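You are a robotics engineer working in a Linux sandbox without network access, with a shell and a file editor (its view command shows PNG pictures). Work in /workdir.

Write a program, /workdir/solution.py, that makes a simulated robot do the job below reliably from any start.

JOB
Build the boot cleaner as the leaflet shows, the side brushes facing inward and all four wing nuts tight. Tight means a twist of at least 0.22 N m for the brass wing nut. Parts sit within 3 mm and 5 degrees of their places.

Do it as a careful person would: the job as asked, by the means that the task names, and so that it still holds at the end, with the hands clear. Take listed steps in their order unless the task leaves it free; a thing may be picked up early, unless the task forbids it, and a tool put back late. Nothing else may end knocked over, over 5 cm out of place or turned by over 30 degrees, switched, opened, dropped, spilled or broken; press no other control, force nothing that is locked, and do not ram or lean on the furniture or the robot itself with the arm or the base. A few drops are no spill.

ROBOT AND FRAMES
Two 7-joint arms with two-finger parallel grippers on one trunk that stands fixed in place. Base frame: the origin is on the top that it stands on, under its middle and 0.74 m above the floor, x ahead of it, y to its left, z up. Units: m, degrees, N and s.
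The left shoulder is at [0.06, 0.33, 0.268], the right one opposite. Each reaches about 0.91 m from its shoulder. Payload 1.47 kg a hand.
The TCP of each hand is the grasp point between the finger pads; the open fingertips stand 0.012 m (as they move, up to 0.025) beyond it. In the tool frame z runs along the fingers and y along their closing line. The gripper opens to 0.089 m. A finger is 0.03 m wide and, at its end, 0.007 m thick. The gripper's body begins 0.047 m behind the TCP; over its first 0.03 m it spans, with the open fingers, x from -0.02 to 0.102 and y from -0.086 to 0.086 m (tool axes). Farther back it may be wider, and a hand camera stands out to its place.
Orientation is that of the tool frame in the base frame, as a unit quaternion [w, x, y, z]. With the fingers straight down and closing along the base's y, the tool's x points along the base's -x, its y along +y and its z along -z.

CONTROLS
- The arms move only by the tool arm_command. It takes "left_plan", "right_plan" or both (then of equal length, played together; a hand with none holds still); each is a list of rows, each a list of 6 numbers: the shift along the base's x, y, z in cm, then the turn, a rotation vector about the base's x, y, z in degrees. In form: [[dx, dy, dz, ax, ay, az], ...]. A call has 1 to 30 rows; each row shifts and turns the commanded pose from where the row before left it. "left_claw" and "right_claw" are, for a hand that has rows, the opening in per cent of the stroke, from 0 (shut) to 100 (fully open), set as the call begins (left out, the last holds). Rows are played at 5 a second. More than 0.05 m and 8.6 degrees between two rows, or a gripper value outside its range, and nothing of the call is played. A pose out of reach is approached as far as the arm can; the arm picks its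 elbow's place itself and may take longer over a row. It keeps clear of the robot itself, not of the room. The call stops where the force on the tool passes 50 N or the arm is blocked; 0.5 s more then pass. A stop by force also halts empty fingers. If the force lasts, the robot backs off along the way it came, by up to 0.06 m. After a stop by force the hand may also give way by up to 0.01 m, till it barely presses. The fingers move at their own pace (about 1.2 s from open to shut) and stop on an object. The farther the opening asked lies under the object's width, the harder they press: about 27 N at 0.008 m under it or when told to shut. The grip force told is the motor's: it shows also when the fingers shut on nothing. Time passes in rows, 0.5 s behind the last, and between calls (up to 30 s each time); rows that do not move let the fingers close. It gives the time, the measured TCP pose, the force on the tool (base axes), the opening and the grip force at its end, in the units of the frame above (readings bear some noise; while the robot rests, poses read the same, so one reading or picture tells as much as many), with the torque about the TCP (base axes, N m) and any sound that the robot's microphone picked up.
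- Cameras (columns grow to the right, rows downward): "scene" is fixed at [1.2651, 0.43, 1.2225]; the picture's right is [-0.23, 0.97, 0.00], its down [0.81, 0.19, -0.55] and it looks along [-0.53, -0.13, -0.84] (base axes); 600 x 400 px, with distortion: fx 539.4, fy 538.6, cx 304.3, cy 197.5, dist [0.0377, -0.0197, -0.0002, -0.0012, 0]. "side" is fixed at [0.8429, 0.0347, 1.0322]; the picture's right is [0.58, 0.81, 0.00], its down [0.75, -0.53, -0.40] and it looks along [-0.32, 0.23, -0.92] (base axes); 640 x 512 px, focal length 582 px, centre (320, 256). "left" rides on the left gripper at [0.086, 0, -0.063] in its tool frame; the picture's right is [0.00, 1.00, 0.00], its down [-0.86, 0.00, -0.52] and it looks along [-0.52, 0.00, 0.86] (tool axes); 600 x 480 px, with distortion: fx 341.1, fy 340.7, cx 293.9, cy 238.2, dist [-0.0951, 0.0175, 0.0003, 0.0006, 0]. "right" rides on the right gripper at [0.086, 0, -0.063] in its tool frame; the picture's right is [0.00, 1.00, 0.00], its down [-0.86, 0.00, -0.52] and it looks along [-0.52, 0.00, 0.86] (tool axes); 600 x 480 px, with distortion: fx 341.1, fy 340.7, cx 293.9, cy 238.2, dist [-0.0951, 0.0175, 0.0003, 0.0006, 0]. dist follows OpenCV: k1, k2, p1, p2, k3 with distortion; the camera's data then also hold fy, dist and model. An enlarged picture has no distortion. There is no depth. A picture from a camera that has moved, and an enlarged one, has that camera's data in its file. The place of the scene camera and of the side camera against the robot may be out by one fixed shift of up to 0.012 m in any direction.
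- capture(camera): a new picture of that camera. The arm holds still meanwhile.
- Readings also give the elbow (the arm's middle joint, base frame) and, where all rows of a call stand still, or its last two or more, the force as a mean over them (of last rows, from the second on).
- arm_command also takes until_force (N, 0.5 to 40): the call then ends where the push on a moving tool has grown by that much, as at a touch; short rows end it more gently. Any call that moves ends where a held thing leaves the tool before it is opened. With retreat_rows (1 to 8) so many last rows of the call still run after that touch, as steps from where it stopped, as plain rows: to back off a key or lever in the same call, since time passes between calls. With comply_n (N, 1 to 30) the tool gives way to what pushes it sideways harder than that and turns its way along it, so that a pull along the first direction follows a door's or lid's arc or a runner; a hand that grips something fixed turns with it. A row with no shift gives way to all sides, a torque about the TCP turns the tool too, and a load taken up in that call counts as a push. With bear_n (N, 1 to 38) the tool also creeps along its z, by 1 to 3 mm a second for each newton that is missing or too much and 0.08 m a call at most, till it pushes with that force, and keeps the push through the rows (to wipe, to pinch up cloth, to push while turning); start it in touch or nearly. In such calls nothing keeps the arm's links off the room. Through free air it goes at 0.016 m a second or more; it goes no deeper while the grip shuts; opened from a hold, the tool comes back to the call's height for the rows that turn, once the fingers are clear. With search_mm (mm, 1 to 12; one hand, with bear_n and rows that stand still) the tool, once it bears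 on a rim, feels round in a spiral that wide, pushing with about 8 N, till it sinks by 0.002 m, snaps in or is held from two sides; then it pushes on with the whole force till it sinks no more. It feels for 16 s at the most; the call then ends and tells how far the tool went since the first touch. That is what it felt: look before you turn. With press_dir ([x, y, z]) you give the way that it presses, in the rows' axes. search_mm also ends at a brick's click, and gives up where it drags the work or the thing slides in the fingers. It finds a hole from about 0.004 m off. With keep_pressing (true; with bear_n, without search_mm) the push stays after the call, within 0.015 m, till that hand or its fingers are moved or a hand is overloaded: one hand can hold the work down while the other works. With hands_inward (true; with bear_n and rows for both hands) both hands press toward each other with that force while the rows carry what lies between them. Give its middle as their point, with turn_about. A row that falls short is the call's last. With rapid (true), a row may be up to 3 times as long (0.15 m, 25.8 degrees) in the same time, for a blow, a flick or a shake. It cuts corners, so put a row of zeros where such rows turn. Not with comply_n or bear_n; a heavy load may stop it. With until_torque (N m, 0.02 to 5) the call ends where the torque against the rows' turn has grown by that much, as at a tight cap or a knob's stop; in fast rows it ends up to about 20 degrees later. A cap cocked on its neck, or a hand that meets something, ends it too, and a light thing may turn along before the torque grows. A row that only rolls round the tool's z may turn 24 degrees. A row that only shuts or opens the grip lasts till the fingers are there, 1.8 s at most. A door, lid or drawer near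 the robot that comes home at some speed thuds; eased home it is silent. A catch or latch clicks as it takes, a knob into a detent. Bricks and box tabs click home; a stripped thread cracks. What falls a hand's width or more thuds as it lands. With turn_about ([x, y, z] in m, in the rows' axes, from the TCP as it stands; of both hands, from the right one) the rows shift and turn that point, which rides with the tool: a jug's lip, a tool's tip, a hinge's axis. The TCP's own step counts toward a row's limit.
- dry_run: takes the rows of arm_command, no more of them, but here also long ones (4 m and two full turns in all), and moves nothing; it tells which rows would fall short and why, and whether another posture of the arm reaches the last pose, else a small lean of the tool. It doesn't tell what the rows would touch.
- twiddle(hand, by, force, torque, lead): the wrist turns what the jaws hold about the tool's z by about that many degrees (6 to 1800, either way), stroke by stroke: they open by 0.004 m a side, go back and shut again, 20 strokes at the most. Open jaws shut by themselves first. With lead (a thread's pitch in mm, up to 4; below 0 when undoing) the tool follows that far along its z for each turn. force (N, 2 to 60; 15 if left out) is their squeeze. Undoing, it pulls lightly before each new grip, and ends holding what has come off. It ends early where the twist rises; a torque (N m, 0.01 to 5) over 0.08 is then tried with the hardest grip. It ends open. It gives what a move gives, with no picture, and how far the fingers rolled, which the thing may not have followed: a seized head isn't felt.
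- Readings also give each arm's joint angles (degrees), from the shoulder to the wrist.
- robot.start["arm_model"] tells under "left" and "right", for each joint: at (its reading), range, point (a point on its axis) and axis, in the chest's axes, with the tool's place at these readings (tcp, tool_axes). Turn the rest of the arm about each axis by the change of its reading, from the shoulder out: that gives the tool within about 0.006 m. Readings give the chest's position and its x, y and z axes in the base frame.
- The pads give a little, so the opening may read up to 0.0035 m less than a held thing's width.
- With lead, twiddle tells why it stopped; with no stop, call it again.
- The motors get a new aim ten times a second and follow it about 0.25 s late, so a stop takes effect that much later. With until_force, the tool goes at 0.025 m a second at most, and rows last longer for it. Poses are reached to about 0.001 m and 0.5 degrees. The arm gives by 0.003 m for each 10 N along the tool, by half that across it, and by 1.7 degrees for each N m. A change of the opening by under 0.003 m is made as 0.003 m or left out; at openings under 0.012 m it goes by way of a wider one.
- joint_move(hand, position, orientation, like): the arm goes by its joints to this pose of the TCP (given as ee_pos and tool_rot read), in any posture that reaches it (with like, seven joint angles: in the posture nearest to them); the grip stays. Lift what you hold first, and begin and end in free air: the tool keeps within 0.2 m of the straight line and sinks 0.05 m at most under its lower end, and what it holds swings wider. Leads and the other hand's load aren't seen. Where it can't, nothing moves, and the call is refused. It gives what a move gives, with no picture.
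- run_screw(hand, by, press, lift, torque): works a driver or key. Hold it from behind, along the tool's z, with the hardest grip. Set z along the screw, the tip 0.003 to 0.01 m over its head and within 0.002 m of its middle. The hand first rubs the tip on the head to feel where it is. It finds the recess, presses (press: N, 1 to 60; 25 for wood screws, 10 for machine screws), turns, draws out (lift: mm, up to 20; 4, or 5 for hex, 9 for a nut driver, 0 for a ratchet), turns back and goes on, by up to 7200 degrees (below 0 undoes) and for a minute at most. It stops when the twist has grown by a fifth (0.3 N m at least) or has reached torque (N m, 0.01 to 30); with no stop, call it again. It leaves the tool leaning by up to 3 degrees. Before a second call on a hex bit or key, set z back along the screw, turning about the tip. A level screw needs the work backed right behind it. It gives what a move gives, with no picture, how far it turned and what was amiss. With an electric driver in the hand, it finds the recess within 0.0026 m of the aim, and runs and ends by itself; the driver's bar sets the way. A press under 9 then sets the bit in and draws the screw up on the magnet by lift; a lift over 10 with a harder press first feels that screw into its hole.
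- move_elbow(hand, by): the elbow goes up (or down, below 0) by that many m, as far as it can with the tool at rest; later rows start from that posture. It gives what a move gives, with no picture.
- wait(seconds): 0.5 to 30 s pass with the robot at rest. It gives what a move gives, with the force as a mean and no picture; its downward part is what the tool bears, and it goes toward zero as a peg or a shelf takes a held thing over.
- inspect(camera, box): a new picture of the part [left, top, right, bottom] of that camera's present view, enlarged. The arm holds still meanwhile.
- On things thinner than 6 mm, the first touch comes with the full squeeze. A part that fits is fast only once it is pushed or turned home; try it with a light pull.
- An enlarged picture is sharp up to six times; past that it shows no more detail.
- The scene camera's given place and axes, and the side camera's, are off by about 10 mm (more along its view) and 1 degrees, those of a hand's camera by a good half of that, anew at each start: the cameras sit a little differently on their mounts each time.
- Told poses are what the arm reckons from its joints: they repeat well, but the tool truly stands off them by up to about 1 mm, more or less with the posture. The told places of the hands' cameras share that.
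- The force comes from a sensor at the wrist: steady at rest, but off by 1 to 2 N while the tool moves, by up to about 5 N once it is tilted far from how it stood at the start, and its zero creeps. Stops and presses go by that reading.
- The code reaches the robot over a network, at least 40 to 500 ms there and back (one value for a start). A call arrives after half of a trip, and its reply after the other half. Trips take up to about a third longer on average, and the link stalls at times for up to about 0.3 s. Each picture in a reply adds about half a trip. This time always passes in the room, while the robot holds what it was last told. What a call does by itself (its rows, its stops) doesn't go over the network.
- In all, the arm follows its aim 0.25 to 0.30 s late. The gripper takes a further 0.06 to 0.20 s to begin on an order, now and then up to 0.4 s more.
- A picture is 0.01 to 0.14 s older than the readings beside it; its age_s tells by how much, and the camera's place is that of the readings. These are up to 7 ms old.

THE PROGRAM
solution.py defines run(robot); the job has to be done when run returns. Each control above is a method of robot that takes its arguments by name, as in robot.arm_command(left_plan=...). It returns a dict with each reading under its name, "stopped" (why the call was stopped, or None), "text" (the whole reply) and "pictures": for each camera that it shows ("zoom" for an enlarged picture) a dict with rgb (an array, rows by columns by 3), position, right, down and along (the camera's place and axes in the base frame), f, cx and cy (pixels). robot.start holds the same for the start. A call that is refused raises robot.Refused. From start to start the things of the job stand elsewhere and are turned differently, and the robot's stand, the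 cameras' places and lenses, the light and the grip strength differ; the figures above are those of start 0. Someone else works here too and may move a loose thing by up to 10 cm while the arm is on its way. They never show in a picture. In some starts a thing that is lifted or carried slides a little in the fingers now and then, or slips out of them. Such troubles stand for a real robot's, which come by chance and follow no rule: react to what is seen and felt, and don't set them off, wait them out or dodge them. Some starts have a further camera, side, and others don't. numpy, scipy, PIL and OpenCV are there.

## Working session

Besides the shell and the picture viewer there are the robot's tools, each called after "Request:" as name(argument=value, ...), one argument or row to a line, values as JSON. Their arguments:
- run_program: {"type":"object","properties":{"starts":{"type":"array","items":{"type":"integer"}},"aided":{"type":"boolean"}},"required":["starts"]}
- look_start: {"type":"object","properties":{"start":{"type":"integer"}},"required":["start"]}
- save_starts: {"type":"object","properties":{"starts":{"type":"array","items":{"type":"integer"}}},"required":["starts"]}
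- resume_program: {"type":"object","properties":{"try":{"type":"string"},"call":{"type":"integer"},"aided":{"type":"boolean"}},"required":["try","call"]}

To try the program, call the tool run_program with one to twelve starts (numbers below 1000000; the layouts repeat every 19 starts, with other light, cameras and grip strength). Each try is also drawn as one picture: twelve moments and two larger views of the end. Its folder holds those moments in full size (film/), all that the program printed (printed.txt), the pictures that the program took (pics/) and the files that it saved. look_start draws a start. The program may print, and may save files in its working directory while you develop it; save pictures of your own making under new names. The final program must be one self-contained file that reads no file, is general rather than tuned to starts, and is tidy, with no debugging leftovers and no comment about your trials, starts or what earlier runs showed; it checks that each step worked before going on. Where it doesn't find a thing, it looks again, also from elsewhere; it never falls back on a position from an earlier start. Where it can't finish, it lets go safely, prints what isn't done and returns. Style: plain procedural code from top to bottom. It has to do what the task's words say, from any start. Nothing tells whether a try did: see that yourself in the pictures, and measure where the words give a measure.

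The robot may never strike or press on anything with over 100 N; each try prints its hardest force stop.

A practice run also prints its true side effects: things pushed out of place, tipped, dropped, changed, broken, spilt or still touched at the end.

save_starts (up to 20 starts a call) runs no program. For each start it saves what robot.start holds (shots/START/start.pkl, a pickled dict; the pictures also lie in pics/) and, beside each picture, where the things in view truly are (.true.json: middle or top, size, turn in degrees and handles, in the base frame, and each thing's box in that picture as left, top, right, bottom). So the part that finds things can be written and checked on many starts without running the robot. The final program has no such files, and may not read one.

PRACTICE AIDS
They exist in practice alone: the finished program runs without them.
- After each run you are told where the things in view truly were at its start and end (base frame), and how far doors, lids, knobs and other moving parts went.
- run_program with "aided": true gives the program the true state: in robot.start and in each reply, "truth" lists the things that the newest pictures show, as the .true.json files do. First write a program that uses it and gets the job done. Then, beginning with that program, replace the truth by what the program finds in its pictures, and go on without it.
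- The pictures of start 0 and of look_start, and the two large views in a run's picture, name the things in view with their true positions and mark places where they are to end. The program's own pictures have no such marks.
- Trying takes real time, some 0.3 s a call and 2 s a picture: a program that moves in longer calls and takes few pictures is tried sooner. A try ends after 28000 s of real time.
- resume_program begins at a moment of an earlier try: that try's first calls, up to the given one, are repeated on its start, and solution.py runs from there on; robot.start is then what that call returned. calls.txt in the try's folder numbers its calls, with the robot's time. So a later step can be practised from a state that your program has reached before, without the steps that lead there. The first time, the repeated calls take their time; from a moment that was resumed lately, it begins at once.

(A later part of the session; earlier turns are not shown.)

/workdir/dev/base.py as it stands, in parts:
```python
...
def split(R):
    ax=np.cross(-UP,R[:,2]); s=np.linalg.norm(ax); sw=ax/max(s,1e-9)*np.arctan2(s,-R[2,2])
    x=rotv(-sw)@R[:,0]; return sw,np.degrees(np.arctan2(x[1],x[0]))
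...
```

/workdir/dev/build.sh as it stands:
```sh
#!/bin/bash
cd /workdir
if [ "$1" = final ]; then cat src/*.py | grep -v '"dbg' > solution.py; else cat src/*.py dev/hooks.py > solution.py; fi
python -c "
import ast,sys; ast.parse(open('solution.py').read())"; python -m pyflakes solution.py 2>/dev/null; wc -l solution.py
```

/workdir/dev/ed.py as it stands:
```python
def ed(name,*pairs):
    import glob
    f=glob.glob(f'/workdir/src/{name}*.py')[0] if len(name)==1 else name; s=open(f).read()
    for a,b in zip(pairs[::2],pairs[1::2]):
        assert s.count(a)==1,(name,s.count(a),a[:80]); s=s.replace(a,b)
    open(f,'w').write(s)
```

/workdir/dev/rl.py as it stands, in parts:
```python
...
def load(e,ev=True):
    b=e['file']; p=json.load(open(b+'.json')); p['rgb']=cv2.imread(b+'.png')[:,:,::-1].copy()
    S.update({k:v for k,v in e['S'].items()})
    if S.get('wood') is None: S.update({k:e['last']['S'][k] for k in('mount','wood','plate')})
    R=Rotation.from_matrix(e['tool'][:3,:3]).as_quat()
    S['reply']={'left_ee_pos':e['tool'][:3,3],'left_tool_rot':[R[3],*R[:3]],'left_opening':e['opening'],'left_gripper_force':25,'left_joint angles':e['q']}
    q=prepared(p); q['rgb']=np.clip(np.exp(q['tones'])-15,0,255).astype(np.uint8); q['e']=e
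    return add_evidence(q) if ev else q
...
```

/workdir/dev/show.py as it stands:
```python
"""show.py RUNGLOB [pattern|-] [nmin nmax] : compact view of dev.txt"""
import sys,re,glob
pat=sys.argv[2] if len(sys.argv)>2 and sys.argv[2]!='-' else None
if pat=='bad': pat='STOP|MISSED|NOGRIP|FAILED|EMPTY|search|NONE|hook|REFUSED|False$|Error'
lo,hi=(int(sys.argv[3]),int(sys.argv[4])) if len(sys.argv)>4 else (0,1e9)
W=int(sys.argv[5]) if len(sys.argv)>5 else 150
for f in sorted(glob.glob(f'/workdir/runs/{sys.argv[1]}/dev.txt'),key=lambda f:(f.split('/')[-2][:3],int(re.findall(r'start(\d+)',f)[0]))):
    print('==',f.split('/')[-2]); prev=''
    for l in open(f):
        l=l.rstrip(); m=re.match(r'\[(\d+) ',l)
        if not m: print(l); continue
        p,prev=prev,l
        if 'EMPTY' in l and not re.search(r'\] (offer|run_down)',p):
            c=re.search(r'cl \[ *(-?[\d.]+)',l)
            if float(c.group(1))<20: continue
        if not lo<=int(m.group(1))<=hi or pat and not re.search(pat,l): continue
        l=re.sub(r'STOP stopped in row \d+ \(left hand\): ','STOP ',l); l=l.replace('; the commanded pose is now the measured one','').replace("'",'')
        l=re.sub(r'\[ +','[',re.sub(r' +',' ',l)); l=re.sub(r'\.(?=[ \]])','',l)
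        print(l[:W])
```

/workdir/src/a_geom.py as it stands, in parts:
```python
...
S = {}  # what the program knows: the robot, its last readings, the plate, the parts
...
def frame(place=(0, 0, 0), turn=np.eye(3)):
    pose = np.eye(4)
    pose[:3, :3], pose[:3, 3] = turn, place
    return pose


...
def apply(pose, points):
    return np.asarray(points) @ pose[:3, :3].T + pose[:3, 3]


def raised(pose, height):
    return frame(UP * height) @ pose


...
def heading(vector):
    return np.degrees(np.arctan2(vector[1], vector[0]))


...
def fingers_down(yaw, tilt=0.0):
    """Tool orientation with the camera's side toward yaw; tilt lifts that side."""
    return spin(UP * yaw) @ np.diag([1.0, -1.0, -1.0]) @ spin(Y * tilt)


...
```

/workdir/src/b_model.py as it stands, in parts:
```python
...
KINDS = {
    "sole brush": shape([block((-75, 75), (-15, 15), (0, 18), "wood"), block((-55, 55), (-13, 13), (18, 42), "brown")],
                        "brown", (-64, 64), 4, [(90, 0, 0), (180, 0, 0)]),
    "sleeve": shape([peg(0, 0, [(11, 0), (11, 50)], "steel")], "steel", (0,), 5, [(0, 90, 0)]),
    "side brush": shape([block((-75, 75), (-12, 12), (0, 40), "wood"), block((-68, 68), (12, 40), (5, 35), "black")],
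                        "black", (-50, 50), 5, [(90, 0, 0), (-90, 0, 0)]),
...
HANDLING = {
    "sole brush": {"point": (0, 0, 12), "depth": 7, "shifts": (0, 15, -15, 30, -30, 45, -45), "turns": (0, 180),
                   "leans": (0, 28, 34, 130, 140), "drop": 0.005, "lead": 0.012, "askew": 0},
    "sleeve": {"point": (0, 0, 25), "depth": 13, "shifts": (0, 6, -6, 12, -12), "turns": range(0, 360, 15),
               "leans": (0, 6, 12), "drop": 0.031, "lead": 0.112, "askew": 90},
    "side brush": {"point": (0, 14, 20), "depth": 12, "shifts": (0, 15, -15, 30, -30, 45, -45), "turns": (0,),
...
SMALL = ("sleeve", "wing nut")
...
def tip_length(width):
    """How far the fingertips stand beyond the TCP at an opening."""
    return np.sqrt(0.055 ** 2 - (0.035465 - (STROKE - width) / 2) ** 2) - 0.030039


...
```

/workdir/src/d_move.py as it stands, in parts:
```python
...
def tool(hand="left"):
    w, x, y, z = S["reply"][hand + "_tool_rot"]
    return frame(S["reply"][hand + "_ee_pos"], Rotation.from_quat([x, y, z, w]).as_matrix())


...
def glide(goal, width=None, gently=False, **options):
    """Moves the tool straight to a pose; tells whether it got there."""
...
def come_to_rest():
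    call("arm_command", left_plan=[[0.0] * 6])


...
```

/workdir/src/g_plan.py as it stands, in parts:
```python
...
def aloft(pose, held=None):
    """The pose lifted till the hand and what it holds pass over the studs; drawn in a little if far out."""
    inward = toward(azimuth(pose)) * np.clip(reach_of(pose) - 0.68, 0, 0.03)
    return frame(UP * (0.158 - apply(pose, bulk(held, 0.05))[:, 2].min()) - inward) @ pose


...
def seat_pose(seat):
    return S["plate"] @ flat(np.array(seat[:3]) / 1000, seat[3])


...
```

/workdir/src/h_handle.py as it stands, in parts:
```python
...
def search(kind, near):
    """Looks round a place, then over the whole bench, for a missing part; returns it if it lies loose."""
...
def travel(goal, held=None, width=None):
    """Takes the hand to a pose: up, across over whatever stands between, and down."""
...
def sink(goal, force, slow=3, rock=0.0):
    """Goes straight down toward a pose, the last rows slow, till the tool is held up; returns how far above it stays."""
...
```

```bash
cd /workdir && python dev/show.py '02[345]_*' - 0 9999 150 | grep -v "located\|touch"; cat > tmp/v6.py <<'E'
import sys; sys.path.insert(0,'/workdir/dev')
from rl import *
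ims=[]
for run in ('024*','025*'):
    L=pickle.load(open(glob.glob(f'runs/{run}/log.pkl')[0],'rb')); f=sorted(glob.glob(f'runs/{run}/pics/*left.png'))
    ims.append(cv2.imread(f[-1]))
cv2.imwrite('tmp/o.png',np.hstack(ims))
E
python tmp/v6.py
```

```text
== 023_start119
[397 646] lower True short [0.5 -0 -0 ] q [-33.5, 63.1, 9.5, 62.6, 35.3, 31.9, -72.8]
[400 654] take ok top rail [392 16 4] lean 0 -> pitch 38 roll -0 yaw -39 w 24.2 proper False at [2 0 32.7] F 23.1
[400 654] offer FAILED
[407 668] sink 3 left 1.0 at [230.9 38.6 22 ]
[410 673] put_down top rail [220 20 2] lean 1 tilt 38
[426 698] take ok top rail [218 16 -4] lean 0 -> pitch 0 roll 0 yaw 88 w 24.2 proper True at [0.3 -0 27.1] F 19.0
[431 708] still_held True [0.3 -0 27.1] o 0.0242 sc [161.6 162.7]
[438 718] sink 4 left 8.3 at [118 0.2 122.4]
[439 720] sink 15 left 8.2 at [119.1 0.2 122.3]
[439 720] offer (118, 0, 90, 90) drop 0
[443 726] check_seat EMPTY top rail (118, 0, 90, 90) cl [23.4 29.6] d -0.38
[447 731] check_seat EMPTY top rail (118, 0, 90, 90) cl [96.6 22.1] d -0.30
[447 731] search top rail near [118 0 164] -> top rail [118 -1 101] lean 20 missing False cpu4
[451 738] check_seat EMPTY top rail (118, 0, 90, 90) cl [95.5 17.4] d -0.32
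[451 738] approach NOGRIP top rail [118 -1 101] lean 20 -> None cpu5
[455 745] check_seat EMPTY top rail (118, 0, 90, 90) cl [97.2 19.8] d -0.29
[459 754] check_seat EMPTY top rail (118, 0, 90, 90) cl [87.4 43.8] d -0.17
[459 754] search top rail near [118 -1 101] -> top rail [91 -55 47] lean 0 missing False cpu5
[468 768] approach NOGRIP top rail [91 -55 47] lean 0 -> None
[473 777] check_seat full top rail (118, 0, 90, 90) cl [80.6 40.9] d 0.38
[473 777] search top rail near [91 -55 47] -> None missing False
[488 799] take ok top rail [-393 16 3] lean 0 -> pitch -0 roll -0 yaw 9 w 24.2 proper True at [0 0 25.9] F 18.6
[493 807] still_held True [0 0 25.9] o 0.0242 sc [159.8 159.8]
[499 817] sink 4 left 2.5 at [-117.4 -0.2 115.4]
[499 817] offer (-118, 0, 90, 90) drop 0
[503 820] check_seat full top rail (-118, 0, 90, 90) cl [18.6 36.8] d 0.14
== 024_start122
[365 541] take ok top rail [-392 15 4] lean 0 -> pitch 0 roll 0 yaw 8 w 24.2 proper True at [0.2 -0 25.3] F 21.1
[370 548] still_held True [0.2 -0 25.3] o 0.0242 sc [168.8 168.8]
[375 555] sink 4 left 3.4 at [-117.5 -0.2 115.7]
[375 555] offer (-118, 0, 90, 90) drop 0
[379 559] check_seat full top rail (-118, 0, 90, 90) cl [36.4 39.4] d 0.35
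[393 604] lower True short [0 0.3 0.5] q [-34.9, 63.3, 12.0, 62.9, 32.1, 31.1, -71.3]
[396 611] take ok top rail [392 15 4] lean 0 -> pitch 38 roll 0 yaw -39 w 24.2 proper False at [2.3 -0 33.5] F 24.5
[396 611] offer FAILED
[404 627] sink 3 left 0.8 at [231.4 39.9 21.7]
[407 631] put_down top rail [220 21 1] lean 0 tilt 38
[422 653] take ok top rail [218 18 -3] lean 0 -> pitch 0 roll -0 yaw 88 w 24.2 proper True at [-0.9 0 26.8] F 20.4
[427 663] still_held True [-0.9 0 26.8] o 0.0242 sc [177.3 176.1]
[433 670] sink 4 left 23.9 at [118.2 -1.6 137.7]
[439 677] still_held True [-0.9 0 26.8] o 0.0242 sc [177.6 173.4]
[444 683] sink 4 left 9.2 at [117.5 -0.3 123 ]
[445 685] sink 15 left 8.8 at [118.6 -0 122.6]
[445 685] offer (118, 0, 90, 90) drop 0
[449 689] check_seat full top rail (118, 0, 90, 90) cl [39.4 34.2] d 0.08
== 025_start131
[404 690] lower True short [0.6 -0.7 0.5] q [-41.1, 60.2, 14.8, 68.4, 31.8, 31.1, -76.0]
[407 697] take ok top rail [392 15 4] lean 0 -> pitch 38 roll -0 yaw -42 w 23.9 proper False at [2.3 0 32 ] F 28.0
[407 697] offer FAILED
[414 712] sink 3 left 1.5 at [230.5 39.5 22.6]
[417 717] put_down top rail [220 21 3] lean 0 tilt 38
[434 745] take ok top rail [217 18 -4] lean 0 -> pitch 0 roll 0 yaw 85 w 23.9 proper True at [0 -0 27.2] F 22.6
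[439 756] still_held True [0 -0 27.2] o 0.0239 sc [159.5 160.8]
[444 764] sink 4 left 2.5 at [118.2 -0.1 116.7]
[444 764] offer (118, 0, 90, 90) drop 0
[448 769] check_seat full top rail (118, 0, 90, 90) cl [24.5 38 ] d 0.11
[463 793] take ok top rail [-392 15 3] lean 0 -> pitch -15 roll 0 yaw 10 w 23.9 proper True at [1.1 -0 28.9] F 27.7
[468 801] still_held True [1.1 -0 28.9] o 0.0239 sc [132.2 125.2]
[476 812] sink 4 left 8.9 at [-118.1 -6.6 124 ]
[477 814] sink 15 left 9.0 at [-117.6 -6.7 124.1]
[477 814] offer (-118, 0, 90, 90) drop 0
[481 819] check_seat full top rail (-118, 0, 90, 90) cl [-8.5 33.1] d -0.08
```

View /workdir/tmp/o.png

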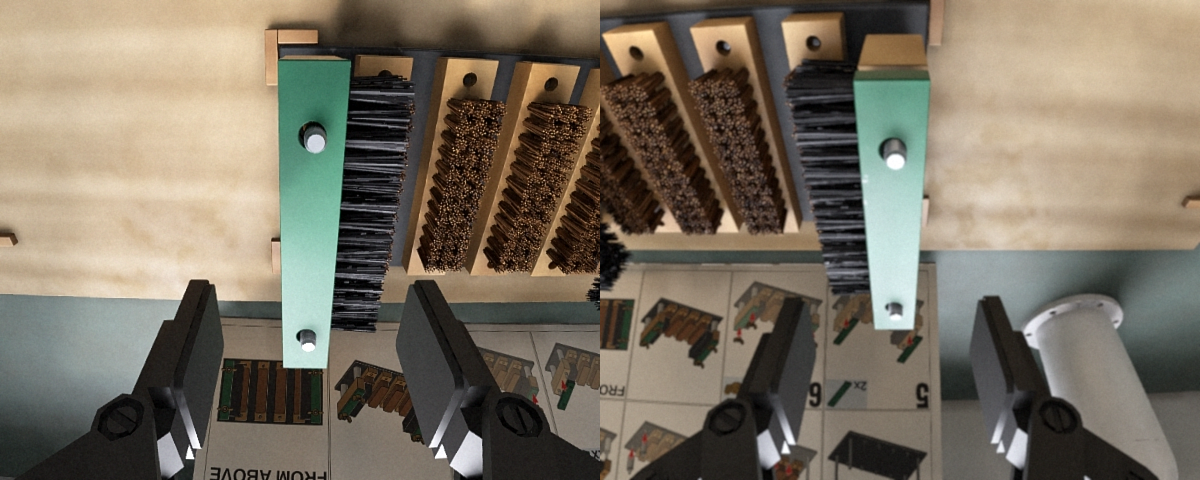

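```bash
cd /workdir && cat > tmp/v7.py <<'E'
import glob,re,collections
R=collections.defaultdict(list)
for f in sorted(glob.glob('/workdir/runs/0[12][078]_*/dev.txt')):
    if f.split('/')[-2][:3] not in ('017','018','020'): continue
    cur=[];k=None
    for l in open(f):
        m=re.search(r'take ok (\w+ ?[a-z]*) \[.*pitch (-?\d+) roll (-?\d+) yaw (-?\d+)',l)
        if m: k=m.group(1).strip(); cur=[]; tag=f"{f.split('/')[-2][:3]}s{f.split('start')[1].split('/')[0]}p{m.group(2)}y{m.group(4)}"
        m=re.search(r'\] sink (\d+) left (-?[\d.]+)',l)
        if m: cur.append(m.group(2)+('r' if m.group(1)=='15' else ''))
        if re.search(r'\] offer \(',l): R[k].append((tag,cur))
for k,v in R.items():
    odd=[(t,c) for t,c in v if len(c)>1]
    print(k,len(v),len(odd),' '.join(t+':'+'>'.join(c) for t,c in odd[:26]))
E
python tmp/v7.py; python dev/show.py '025_*' 'located|touch' 455 480 200; python dev/show.py '024_*' 'located|touch' 410 450 200
```

```text
sole brush 138 3 017s7p-0y-27:4.3>4.2r 017s7p0y-60:4.6>4.5r 017s7p0y-61:4.2>4.0r
sleeve 140 124 017s0p0y-2:93.1>12.2>12.2r 017s0p0y2:12.2>12.2r 017s0p-0y2:92.9>12.3>12.3r 017s0p0y-4:78.5>12.2r 017s1p0y-6:12.4>12.4r 017s1p0y3:12.5>12.5r 017s1p15y7:14.2>14.2r 017s1p0y-2:12.6>12.4r 017s10p0y-32:12.2>12.2r 017s10p0y-0:12.4>12.4r 017s10p-0y6:12.2>12.2r 017s10p0y-5:12.3>12.4r 017s11p0y-5:12.3>12.3r 017s11p0y6:12.5>12.3r 017s11p-0y-7:12.1>12.1r 017s11p0y4:12.3>12.3r 017s2p-0y8:93.2>77.1>11.9r 017s2p-0y-2:94.0>11.9>11.9r 017s2p-0y-1:11.7>11.8r 017s2p15y3:100.3>13.4>13.4r 017s3p-0y-1:12.2>12.2r 017s3p0y-3:12.0>12.0r 017s3p15y5:13.9>13.9r 017s3p0y7:12.1>12.2r 017s4p-0y-1:12.0>12.0r 017s4p-0y-6:92.5>12.0>12.0r
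side brush 65 18 017s7p15y-65:5.2>5.1r 017s7p0y-4:4.5>4.5r 017s9p15y-66:65.3>65.3>65.2>50.1>49.6r 018s0p-0y-68:4.0>2.8r 018s0p-15y7:5.1>2.7r 018s15p15y-74:49.0>3.0r 018s16p-15y7:5.9>5.7r 020s117p0y-3:63.5>47.8>2.5r 020s117p15y-59:48.8>2.5r 020s119p30y-68:48.6>47.6r 020s119p0y-4:63.6>3.2 020s121p30y-68:64.8>64.4>64.6>3.4 020s121p0y-4:63.1>62.9>63.4>2.4 020s125p0y-68:63.2>64.1>64.1>2.9 020s126p0y-4:47.6>2.4r 020s126p30y-59:62.1>62.8>63.3>2.5 020s131p-15y-4:63.6>47.9>2.8r 020s131p0y-72:47.9>2.3r
top rail 57 13 017s1p-0y9:8.4>2.4r 017s7p0y-48:4.9>4.9r 018s0p30y-70:8.7>8.4r 018s15p15y-76:8.9>2.8r 018s17p-0y-25:5.2>5.2r 018s4p30y-71:7.3>3.1r 018s4p0y21:8.4>3.0r 020s115p0y9:8.6>7.8r 020s121p0y9:9.0>8.1r 020s123p0y9:8.9>8.4r 020s125p30y-71:9.1>8.2r 020s125p-0y21:8.8>7.9r 020s126p0y9:9.1>3.0r
wing nut 99 27 017s1p-0y75:15.1>10.6 017s1p-0y45:11.0>-0.8>-1.0>-0.8>-0.2>0.3>-0.1>0.1>0.6>-0.4>0.0>0.4>-0.1>0.2>-0.1>0.6>-0.2 017s10p0y-88:10.7>-0.4>0.4>0.0>-1.3>-0.3>-0.3>0.5>0.2>-0.1>-0.5>-0.3>0.1>0.2>-0.8>-0.5>0.8 017s11p-0y74:10.9>0.0>-0.9>-0.1>0.4>0.3>0.3>-0.1>-0.1>0.8>0.2>0.4>-0.6>-0.7>-0.3>-0.4>-0.2 017s2p0y74:9.6>0.8>-0.7>0.4>0.1>-0.2>-0.1>0.1>-0.4>-0.4>0.2>-0.6>-0.7>0.2>0.3>-0.3>-0.1 017s3p0y-107:13.1>0.1>-0.7>0.2>0.4>-0.5>0.2>-0.0>0.2>-0.1>-0.1>0.6>0.2>-1.0>-0.6>-0.4>-0.1 017s5p0y74:9.8>-0.3>-0.1>-0.5>-0.2>0.1>-0.1>0.3>-0.4>-0.0>-0.0>0.4>0.7>-0.5>-0.6>-0.4>-1.3 017s6p-0y55:10.0>-0.2>-0.4>0.4>-0.5>0.3>1.2>0.5>0.1>-0.1>0.3>-0.5>0.5>-0.1>-0.3>-0.2>-0.7 017s7p0y-25:16.0>15.2>16.3>15.4>16.4>11.9 017s7p-0y67:12.3>-0.2>0.2>0.4>-0.1>-0.6>-0.6>0.2>-0.8>-0.3>-0.5>-0.3>-0.3>-0.2>-0.2>0.4>0.1 017s9p0y70:9.6>0.2>0.0>-0.5>-0.3>0.2>-0.5>-0.2>-0.2>0.7>-0.4>0.4>0.0>0.6>0.4>0.4>0.2 018s0p0y76:13.2>-0.2>-0.0>-0.9>0.5 018s1p-0y-108:10.9>-0.5>-0.0>-0.0>-0.3 018s10p-0y-86:10.8>0.4>-0.2>-0.0>-0.9 018s12p0y74:10.4>-0.4>-0.4>0.5>-0.3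 018s13p-0y81:10.9>0.6>0.2>-0.2>-0.2 018s14p0y75:10.0>-0.7>-0.3>-0.0>-0.3 018s15p-0y75:13.5>0.2>0.7>0.1>0.2 018s16p0y-67:12.5>-0.3>0.2>0.0>-0.6 018s17p-0y72:8.9>-0.4>0.1>-0.0>0.2 018s18p0y-86:12.8>0.4>0.2>-0.1>0.2 018s4p0y-122:10.5>-0.3>0.7>0.9>0.7 018s8p0y80:10.5>0.8>0.3>-0.9>-0.0 020s115p0y74:10.4>-0.1>-0.4>0.2>0.2 020s120p0y55:10.5>-0.6>-0.5>-0.5>-0.6 020s123p-0y69:10.8>0.7>-0.2>-0.6>0.4
== 025_start131
[457 781] located top rail [-392.2 15.5 3.5] sc [200.3 199.2] cl [90.6 83.3 0.2 71.7]
[475 811] touch [sink, offer, fit] [-117.9 -6.9 124.1] F [-0.4, -1.1, 0.8] M -0.01
[476 812] touch [sink, offer, fit] [-118.1 -6.6 124 ] F [-0.9, -1.1, 1.0] M -0.03
[477 814] touch [sink, offer, fit] [-117.6 -6.7 124.1] F [-0.8, -1.4, 1.3] M 0.01
== 024_start122
[416 643] located top rail [218.3 17.7 -3.2] sc [263.6 265.6] cl [97.9 80.9 99.1 84.2]
[432 669] touch [sink, offer, fit] [118.5 -1.6 137.7] F [-0.8, 0.1, -0.1] M 0.0
[433 670] touch [sink, offer, fit] [118.2 -1.6 137.7] F [-0.5, 0.3, 0.7] M -0.01
[443 682] touch [sink, offer, fit] [117.5 -0.3 123 ] F [-1.0, 0.9, 0.5] M 0.0
[444 683] touch [sink, offer, fit] [117.5 -0.3 123 ] F [-0.3, 0.6, -0.2] M -0.02
[445 685] touch [sink, offer, fit] [118.6 -0 122.6] F [-3.1, 1.5, 0.9] M -0.04
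```

```bash
cd /workdir && python dev/show.py '020_start12[03]' 'take ok sleeve|\] sink|\] offer|check_seat' 150 300 130 | head -44
```

```text
== 020_start120
[154 234] sink 4 left 2.1 at [-74.7 -15.6 29.3]
[154 234] offer (-75, 0, 0, 90) drop 1
[158 238] check_seat full sole brush (-75, 0, 0, 90) cl [75.2 68.2] d 0.15
[162 242] check_seat full sole brush (25, 0, 0, 90) cl [77.1 71.5] d 0.32
[162 242] check_seat full sole brush (-25, 0, 0, 90) cl [76.3 69.7] d 0.07
[162 242] check_seat full sole brush (75, 0, 0, 90) cl [71.1 61.3] d 0.32
[162 242] check_seat full sole brush (-75, 0, 0, 90) cl [68.8 64.5] d 0.12
[176 272] take ok sleeve [-16 -136 17] lean 0 -> pitch -15 roll -0 yaw 1 w 21.8 proper True at [0.9 0 41 ] F 22.3
[189 293] sink 4 left 0.8 at [-115.9 -59.2 49.3]
[189 293] offer (-118, -50, 0, 0) drop 12
[193 298] check_seat full sleeve (-118, -50, 0, 0) cl [54.7 51.6] d 0.65
[221 346] take ok sleeve [-169 -119 17] lean 0 -> pitch -15 roll -0 yaw 4 w 21.8 proper True at [0.6 0 40.6] F 27.3
[232 366] sink 4 left 2.8 at [-107.8 47.6 39.2]
[232 366] offer (-118, 50, 0, 0) drop 0
[236 371] check_seat full sleeve (-118, 50, 0, 0) cl [15.9 42.1] d 0.22
[266 425] take ok sleeve [250 -120 17] lean 0 -> pitch 15 roll -0 yaw -6 w 21.8 proper True at [-0.8 0 40.3] F 22.4
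[279 446] sink 4 left 12.2 at [108.5 -47.6 60.7]
[280 448] sink 15 left 11.9 at [108 -48.2 60.4]
[280 448] offer (118, -50, 0, 0) drop 12
[284 453] check_seat full sleeve (118, -50, 0, 0) cl [50.3 50.7] d 0.12
[298 479] take ok sleeve [206 -95 17] lean 0 -> pitch -15 roll -0 yaw 9 w 22.1 proper True at [0.8 0 41 ] F 23.5
== 020_start123
[161 226] take ok sleeve [187 -100 17] lean 0 -> pitch 15 roll 0 yaw 24 w 21.8 proper True at [-0.1 -0 41.6] F 27.6
[172 243] sink 4 left 24.2 at [107.9 -48.4 61.5]
[173 244] sink 15 left 24.3 at [107.7 -48.2 61.6]
[173 244] offer (118, -50, 0, 0) drop 0
[177 248] check_seat full sleeve (118, -50, 0, 0) cl [45.9 53.3] d 0.08
[191 274] take ok sleeve [-231 -106 17] lean 0 -> pitch -15 roll 0 yaw 1 w 21.8 proper True at [0.8 -0 40.8] F 23.0
[192 276] offer FAILED
[210 301] take ok sleeve [-178 -86 3] lean 90 -> pitch -30 roll 0 yaw -91 w 21.8 proper True at [-14.4 0 31.2] F 23.0
[220 317] sink 4 left 112.3 at [-136.8 -49.7 137.4]
[232 336] sink 4 left 2.3 at [-138.7 -49.6 27.4]
[232 336] offer (-118, -50, 0, 0) drop 0
[236 340] check_seat full sleeve (-118, -50, 0, 0) cl [47.3 51.2] d 0.45
[250 362] take ok sleeve [250 -120 17] lean 0 -> pitch 15 roll 0 yaw 7 w 21.5 proper True at [-0.5 -0 41.6] F 23.0
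[264 384] sink 4 left 23.8 at [124 58.7 61.1]
[265 386] sink 15 left 23.7 at [123.8 58.2 61 ]
[265 386] offer (118, 50, 0, 0) drop 0
[269 390] check_seat full sleeve (118, 50, 0, 0) cl [36.9 46.5] d 0.55
[285 418] take ok sleeve [-325 -138 18] lean 0 -> pitch -15 roll 0 yaw -2 w 21.5 proper True at [0.4 -0 41 ] F 23.6
[296 437] sink 4 left 3.5 at [-124.6 42.4 40.2]
[296 437] offer (-118, 50, 0, 0) drop 0
[300 441] check_seat full sleeve (-118, 50, 0, 0) cl [43.7 48 ] d 0.40
```

```bash
cd /workdir/dev && python - <<'E'
from ed import ed
ed('h','''            if kind != "wing nut" and left - plan["drop"] > 0.001:''','''            if kind not in SMALL and left - plan["drop"] > 0.001:''',
'''def fit(held):''','''def press_home(kind, seat):
    """Feels with the shut fingertips whether both ends of a part on two studs are down, and pushes them if not."""
    pose, top = seat_pose(seat), KINDS[kind]["solids"][0]["corners"][:, 2].max() + tip_length(0)
    turn = fingers_down(heading(S["plate"][:3, 0]) - 90)
    ends = [frame(apply(pose, [x, 0, top]), turn) for x in (0.026, -0.026)]
    clear = HANDLING[kind]["lead"] + 0.006
    if not travel(raised(ends[0], clear + 0.02), width=0):
        return
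    heights = [clear, clear]
    for force in (6, 6, 10, 10, 15, 15, 20, 20, 25, 25):
        if max(heights) < 0.002:
            break
        glide(raised(ends[0], max(heights) + 0.008))
        come_to_rest()
        heights = [heights[1], sink(raised(ends[0], -0.002 - force / 3300), force) - 0.002 - force / 3300]
        glide(raised(ends[0], max(heights) + 0.008))
        ends.reverse()
    glide(aloft(tool()))


def fit(held):''',
'''    glide(aloft(tool()))
    glide(tool(), 0.06)
''','''    glide(aloft(tool()))
    if kind in ("side brush", "top rail"):
        press_home(kind, plan["seat"])
    glide(tool(), 0.06)
''')
E
cd ..; python dev/resume.py '02[45]_*' "press_home('top rail', (118,0,90,90) if n==449 else (-118,0,90,90))" 449,481
```

```text
(no output)
```

Request:
resume_program(
  try="024_start122",
  call=449,
)

```text
start 122: the program ran to its end; ended at 709 s after 15 calls; force stops 0; side effects: none; picture: runs/026_start122/film.png
truly, at the start (base frame, m): sole brush middle [0.385, 0.223, 0.03], turned 45.0 degrees; sole brush middle [0.342, 0.179, 0.03], turned 45.0 degrees; sole brush middle [0.654, 0.491, 0.03], turned 45.0 degrees; sole brush middle [0.698, 0.535, 0.03], turned 45.0 degrees; side brush middle [0.291, 0.128, 0.029], turned 45.0 degrees; top rail middle [0.243, 0.08, 0.021], turned 45.0 degrees; side brush middle [0.675, 0.637, 0.029], turned -136.0 degrees; top rail middle [0.797, 0.634, 0.021], turned 45.0 degrees; spacer sleeve middle [0.682, 0.31, 0.034], turned 109.0 degrees; spacer sleeve middle [0.397, 0.08, 0.034], turned 27.0 degrees; spacer sleeve middle [0.744, 0.372, 0.034], turned -29.0 degrees; spacer sleeve middle [0.796, 0.488, 0.034], turned -49.0 degrees; brass wing nut middle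 [0.377, -0.012, 0.017], turned 2.0 degrees; brass wing nut middle [0.753, 0.313, 0.017], turned -17.0 degrees; brass wing nut middle [0.714, 0.258, 0.017], turned -58.0 degrees; brass wing nut middle [0.826, 0.37, 0.017], turned 105.0 degrees
truly, at the end (base frame, m): sole brush middle [0.513, 0.328, 0.038], turned 45.0 degrees; sole brush middle [0.477, 0.293, 0.038], turned 45.0 degrees; sole brush middle [0.549, 0.364, 0.038], turned 45.0 degrees; sole brush middle [0.584, 0.4, 0.038], turned 45.0 degrees; side brush middle [0.458, 0.273, 0.087], turned 45.0 degrees; top rail middle [0.448, 0.263, 0.112], turned 45.0 degrees; side brush middle [0.605, 0.42, 0.087], turned -135.0 degrees; top rail middle [0.615, 0.43, 0.112], turned -135.0 degrees; spacer sleeve middle [0.65, 0.395, 0.042], turned 145.0 degrees; spacer sleeve middle [0.483, 0.227, 0.042], turned -4.0 degrees; spacer sleeve middle [0.579, 0.465, 0.042], turned 9.0 degrees; spacer sleeve middle [0.411, 0.298, 0.042], turned 20.0 degrees; brass wing nut middle [0.377, -0.012, 0.017], turned 2.0 degrees; brass wing nut middle [0.753, 0.313, 0.017], turned -17.0 degrees; brass wing nut middle [0.714, 0.258, 0.017], turned -58.0 degrees; brass wing nut middle [0.826, 0.37, 0.017], turned 105.0 degrees
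calls 464 time 708.6 cpu 1
```

```bash
cd /workdir && python dev/show.py '026_*' - 0 9999 150; python dev/show.py '020_start119' '\] sink|\] offer|check_seat|side brush|STOP' 285 385 150 | grep -v "located\|full s[ol]"
```

```text
== 026_start122
[455 696] touch [sink, press_home] [117.5 26.4 129.3] F [0.0, 0.5, 0.0] M -0.01
[456 698] touch [sink, press_home] [118.5 26.1 123.9] F [0.0, 0.5, 0.4] M 0.0
[457 700] touch [sink, press_home] [118.4 26.1 123.8] F [-0.2, 0.3, 0.5] M -0.01
[457 700] sink 6 left 4.4 at [118.4 26.1 123.8]
[461 705] touch [sink, press_home] [118.6 -26.3 124 ] F [-0.4, 0.6, 1.5] M 0.0
[462 707] touch [sink, press_home] [118.5 -26.3 123.9] F [-0.4, 0.3, 0.3] M -0.01
[462 707] sink 6 left 4.5 at [118.5 -26.3 123.9]
== 020_start119
[294 472] sink 4 left 12.7 at [107.5 51.4 61.2]
[295 474] sink 15 left 12.8 at [107.7 51 61.3]
[295 474] offer (118, 50, 0, 0) drop 12
[318 509] take ok side brush [324 16 12] lean 0 -> pitch 30 roll 0 yaw -68 w 51.9 proper True at [15.5 -14 50.1] F 20.5
[332 528] sink 4 left 48.6 at [104.3 38.5 131.1]
[334 533] sink 15 left 47.6 at [104.7 38.3 130.1]
[334 533] offer (118, 0, 50, 90) drop 0
[338 537] check_seat full side brush (118, 0, 50, 90) cl [76 55.2] d 0.41
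[353 560] take ok side brush [-325 16 12] lean 0 -> pitch 0 roll 0 yaw -4 w 51.9 proper True at [-0 14 30.1] F 19.4
[364 576] sink 4 left 63.6 at [-103.2 -0.4 140.7]
[375 593] sink 4 left 3.2 at [-103.9 0.2 80.3]
[375 593] offer (-118, 0, 50, -90) drop 0
[379 597] check_seat full side brush (-118, 0, 50, -90) cl [63.9 53.7] d 0.56
[384 602] check_seat full side brush (-118, 0, 50, -90) cl [62.1 54.6] d 0.69
[384 602] carry_out side brush True cpu5
```

```bash
cd /workdir && dev/build.sh && rm -rf tmp/src_bak6 && cp -r src tmp/src_bak6
```

```text
1679 solution.py
```

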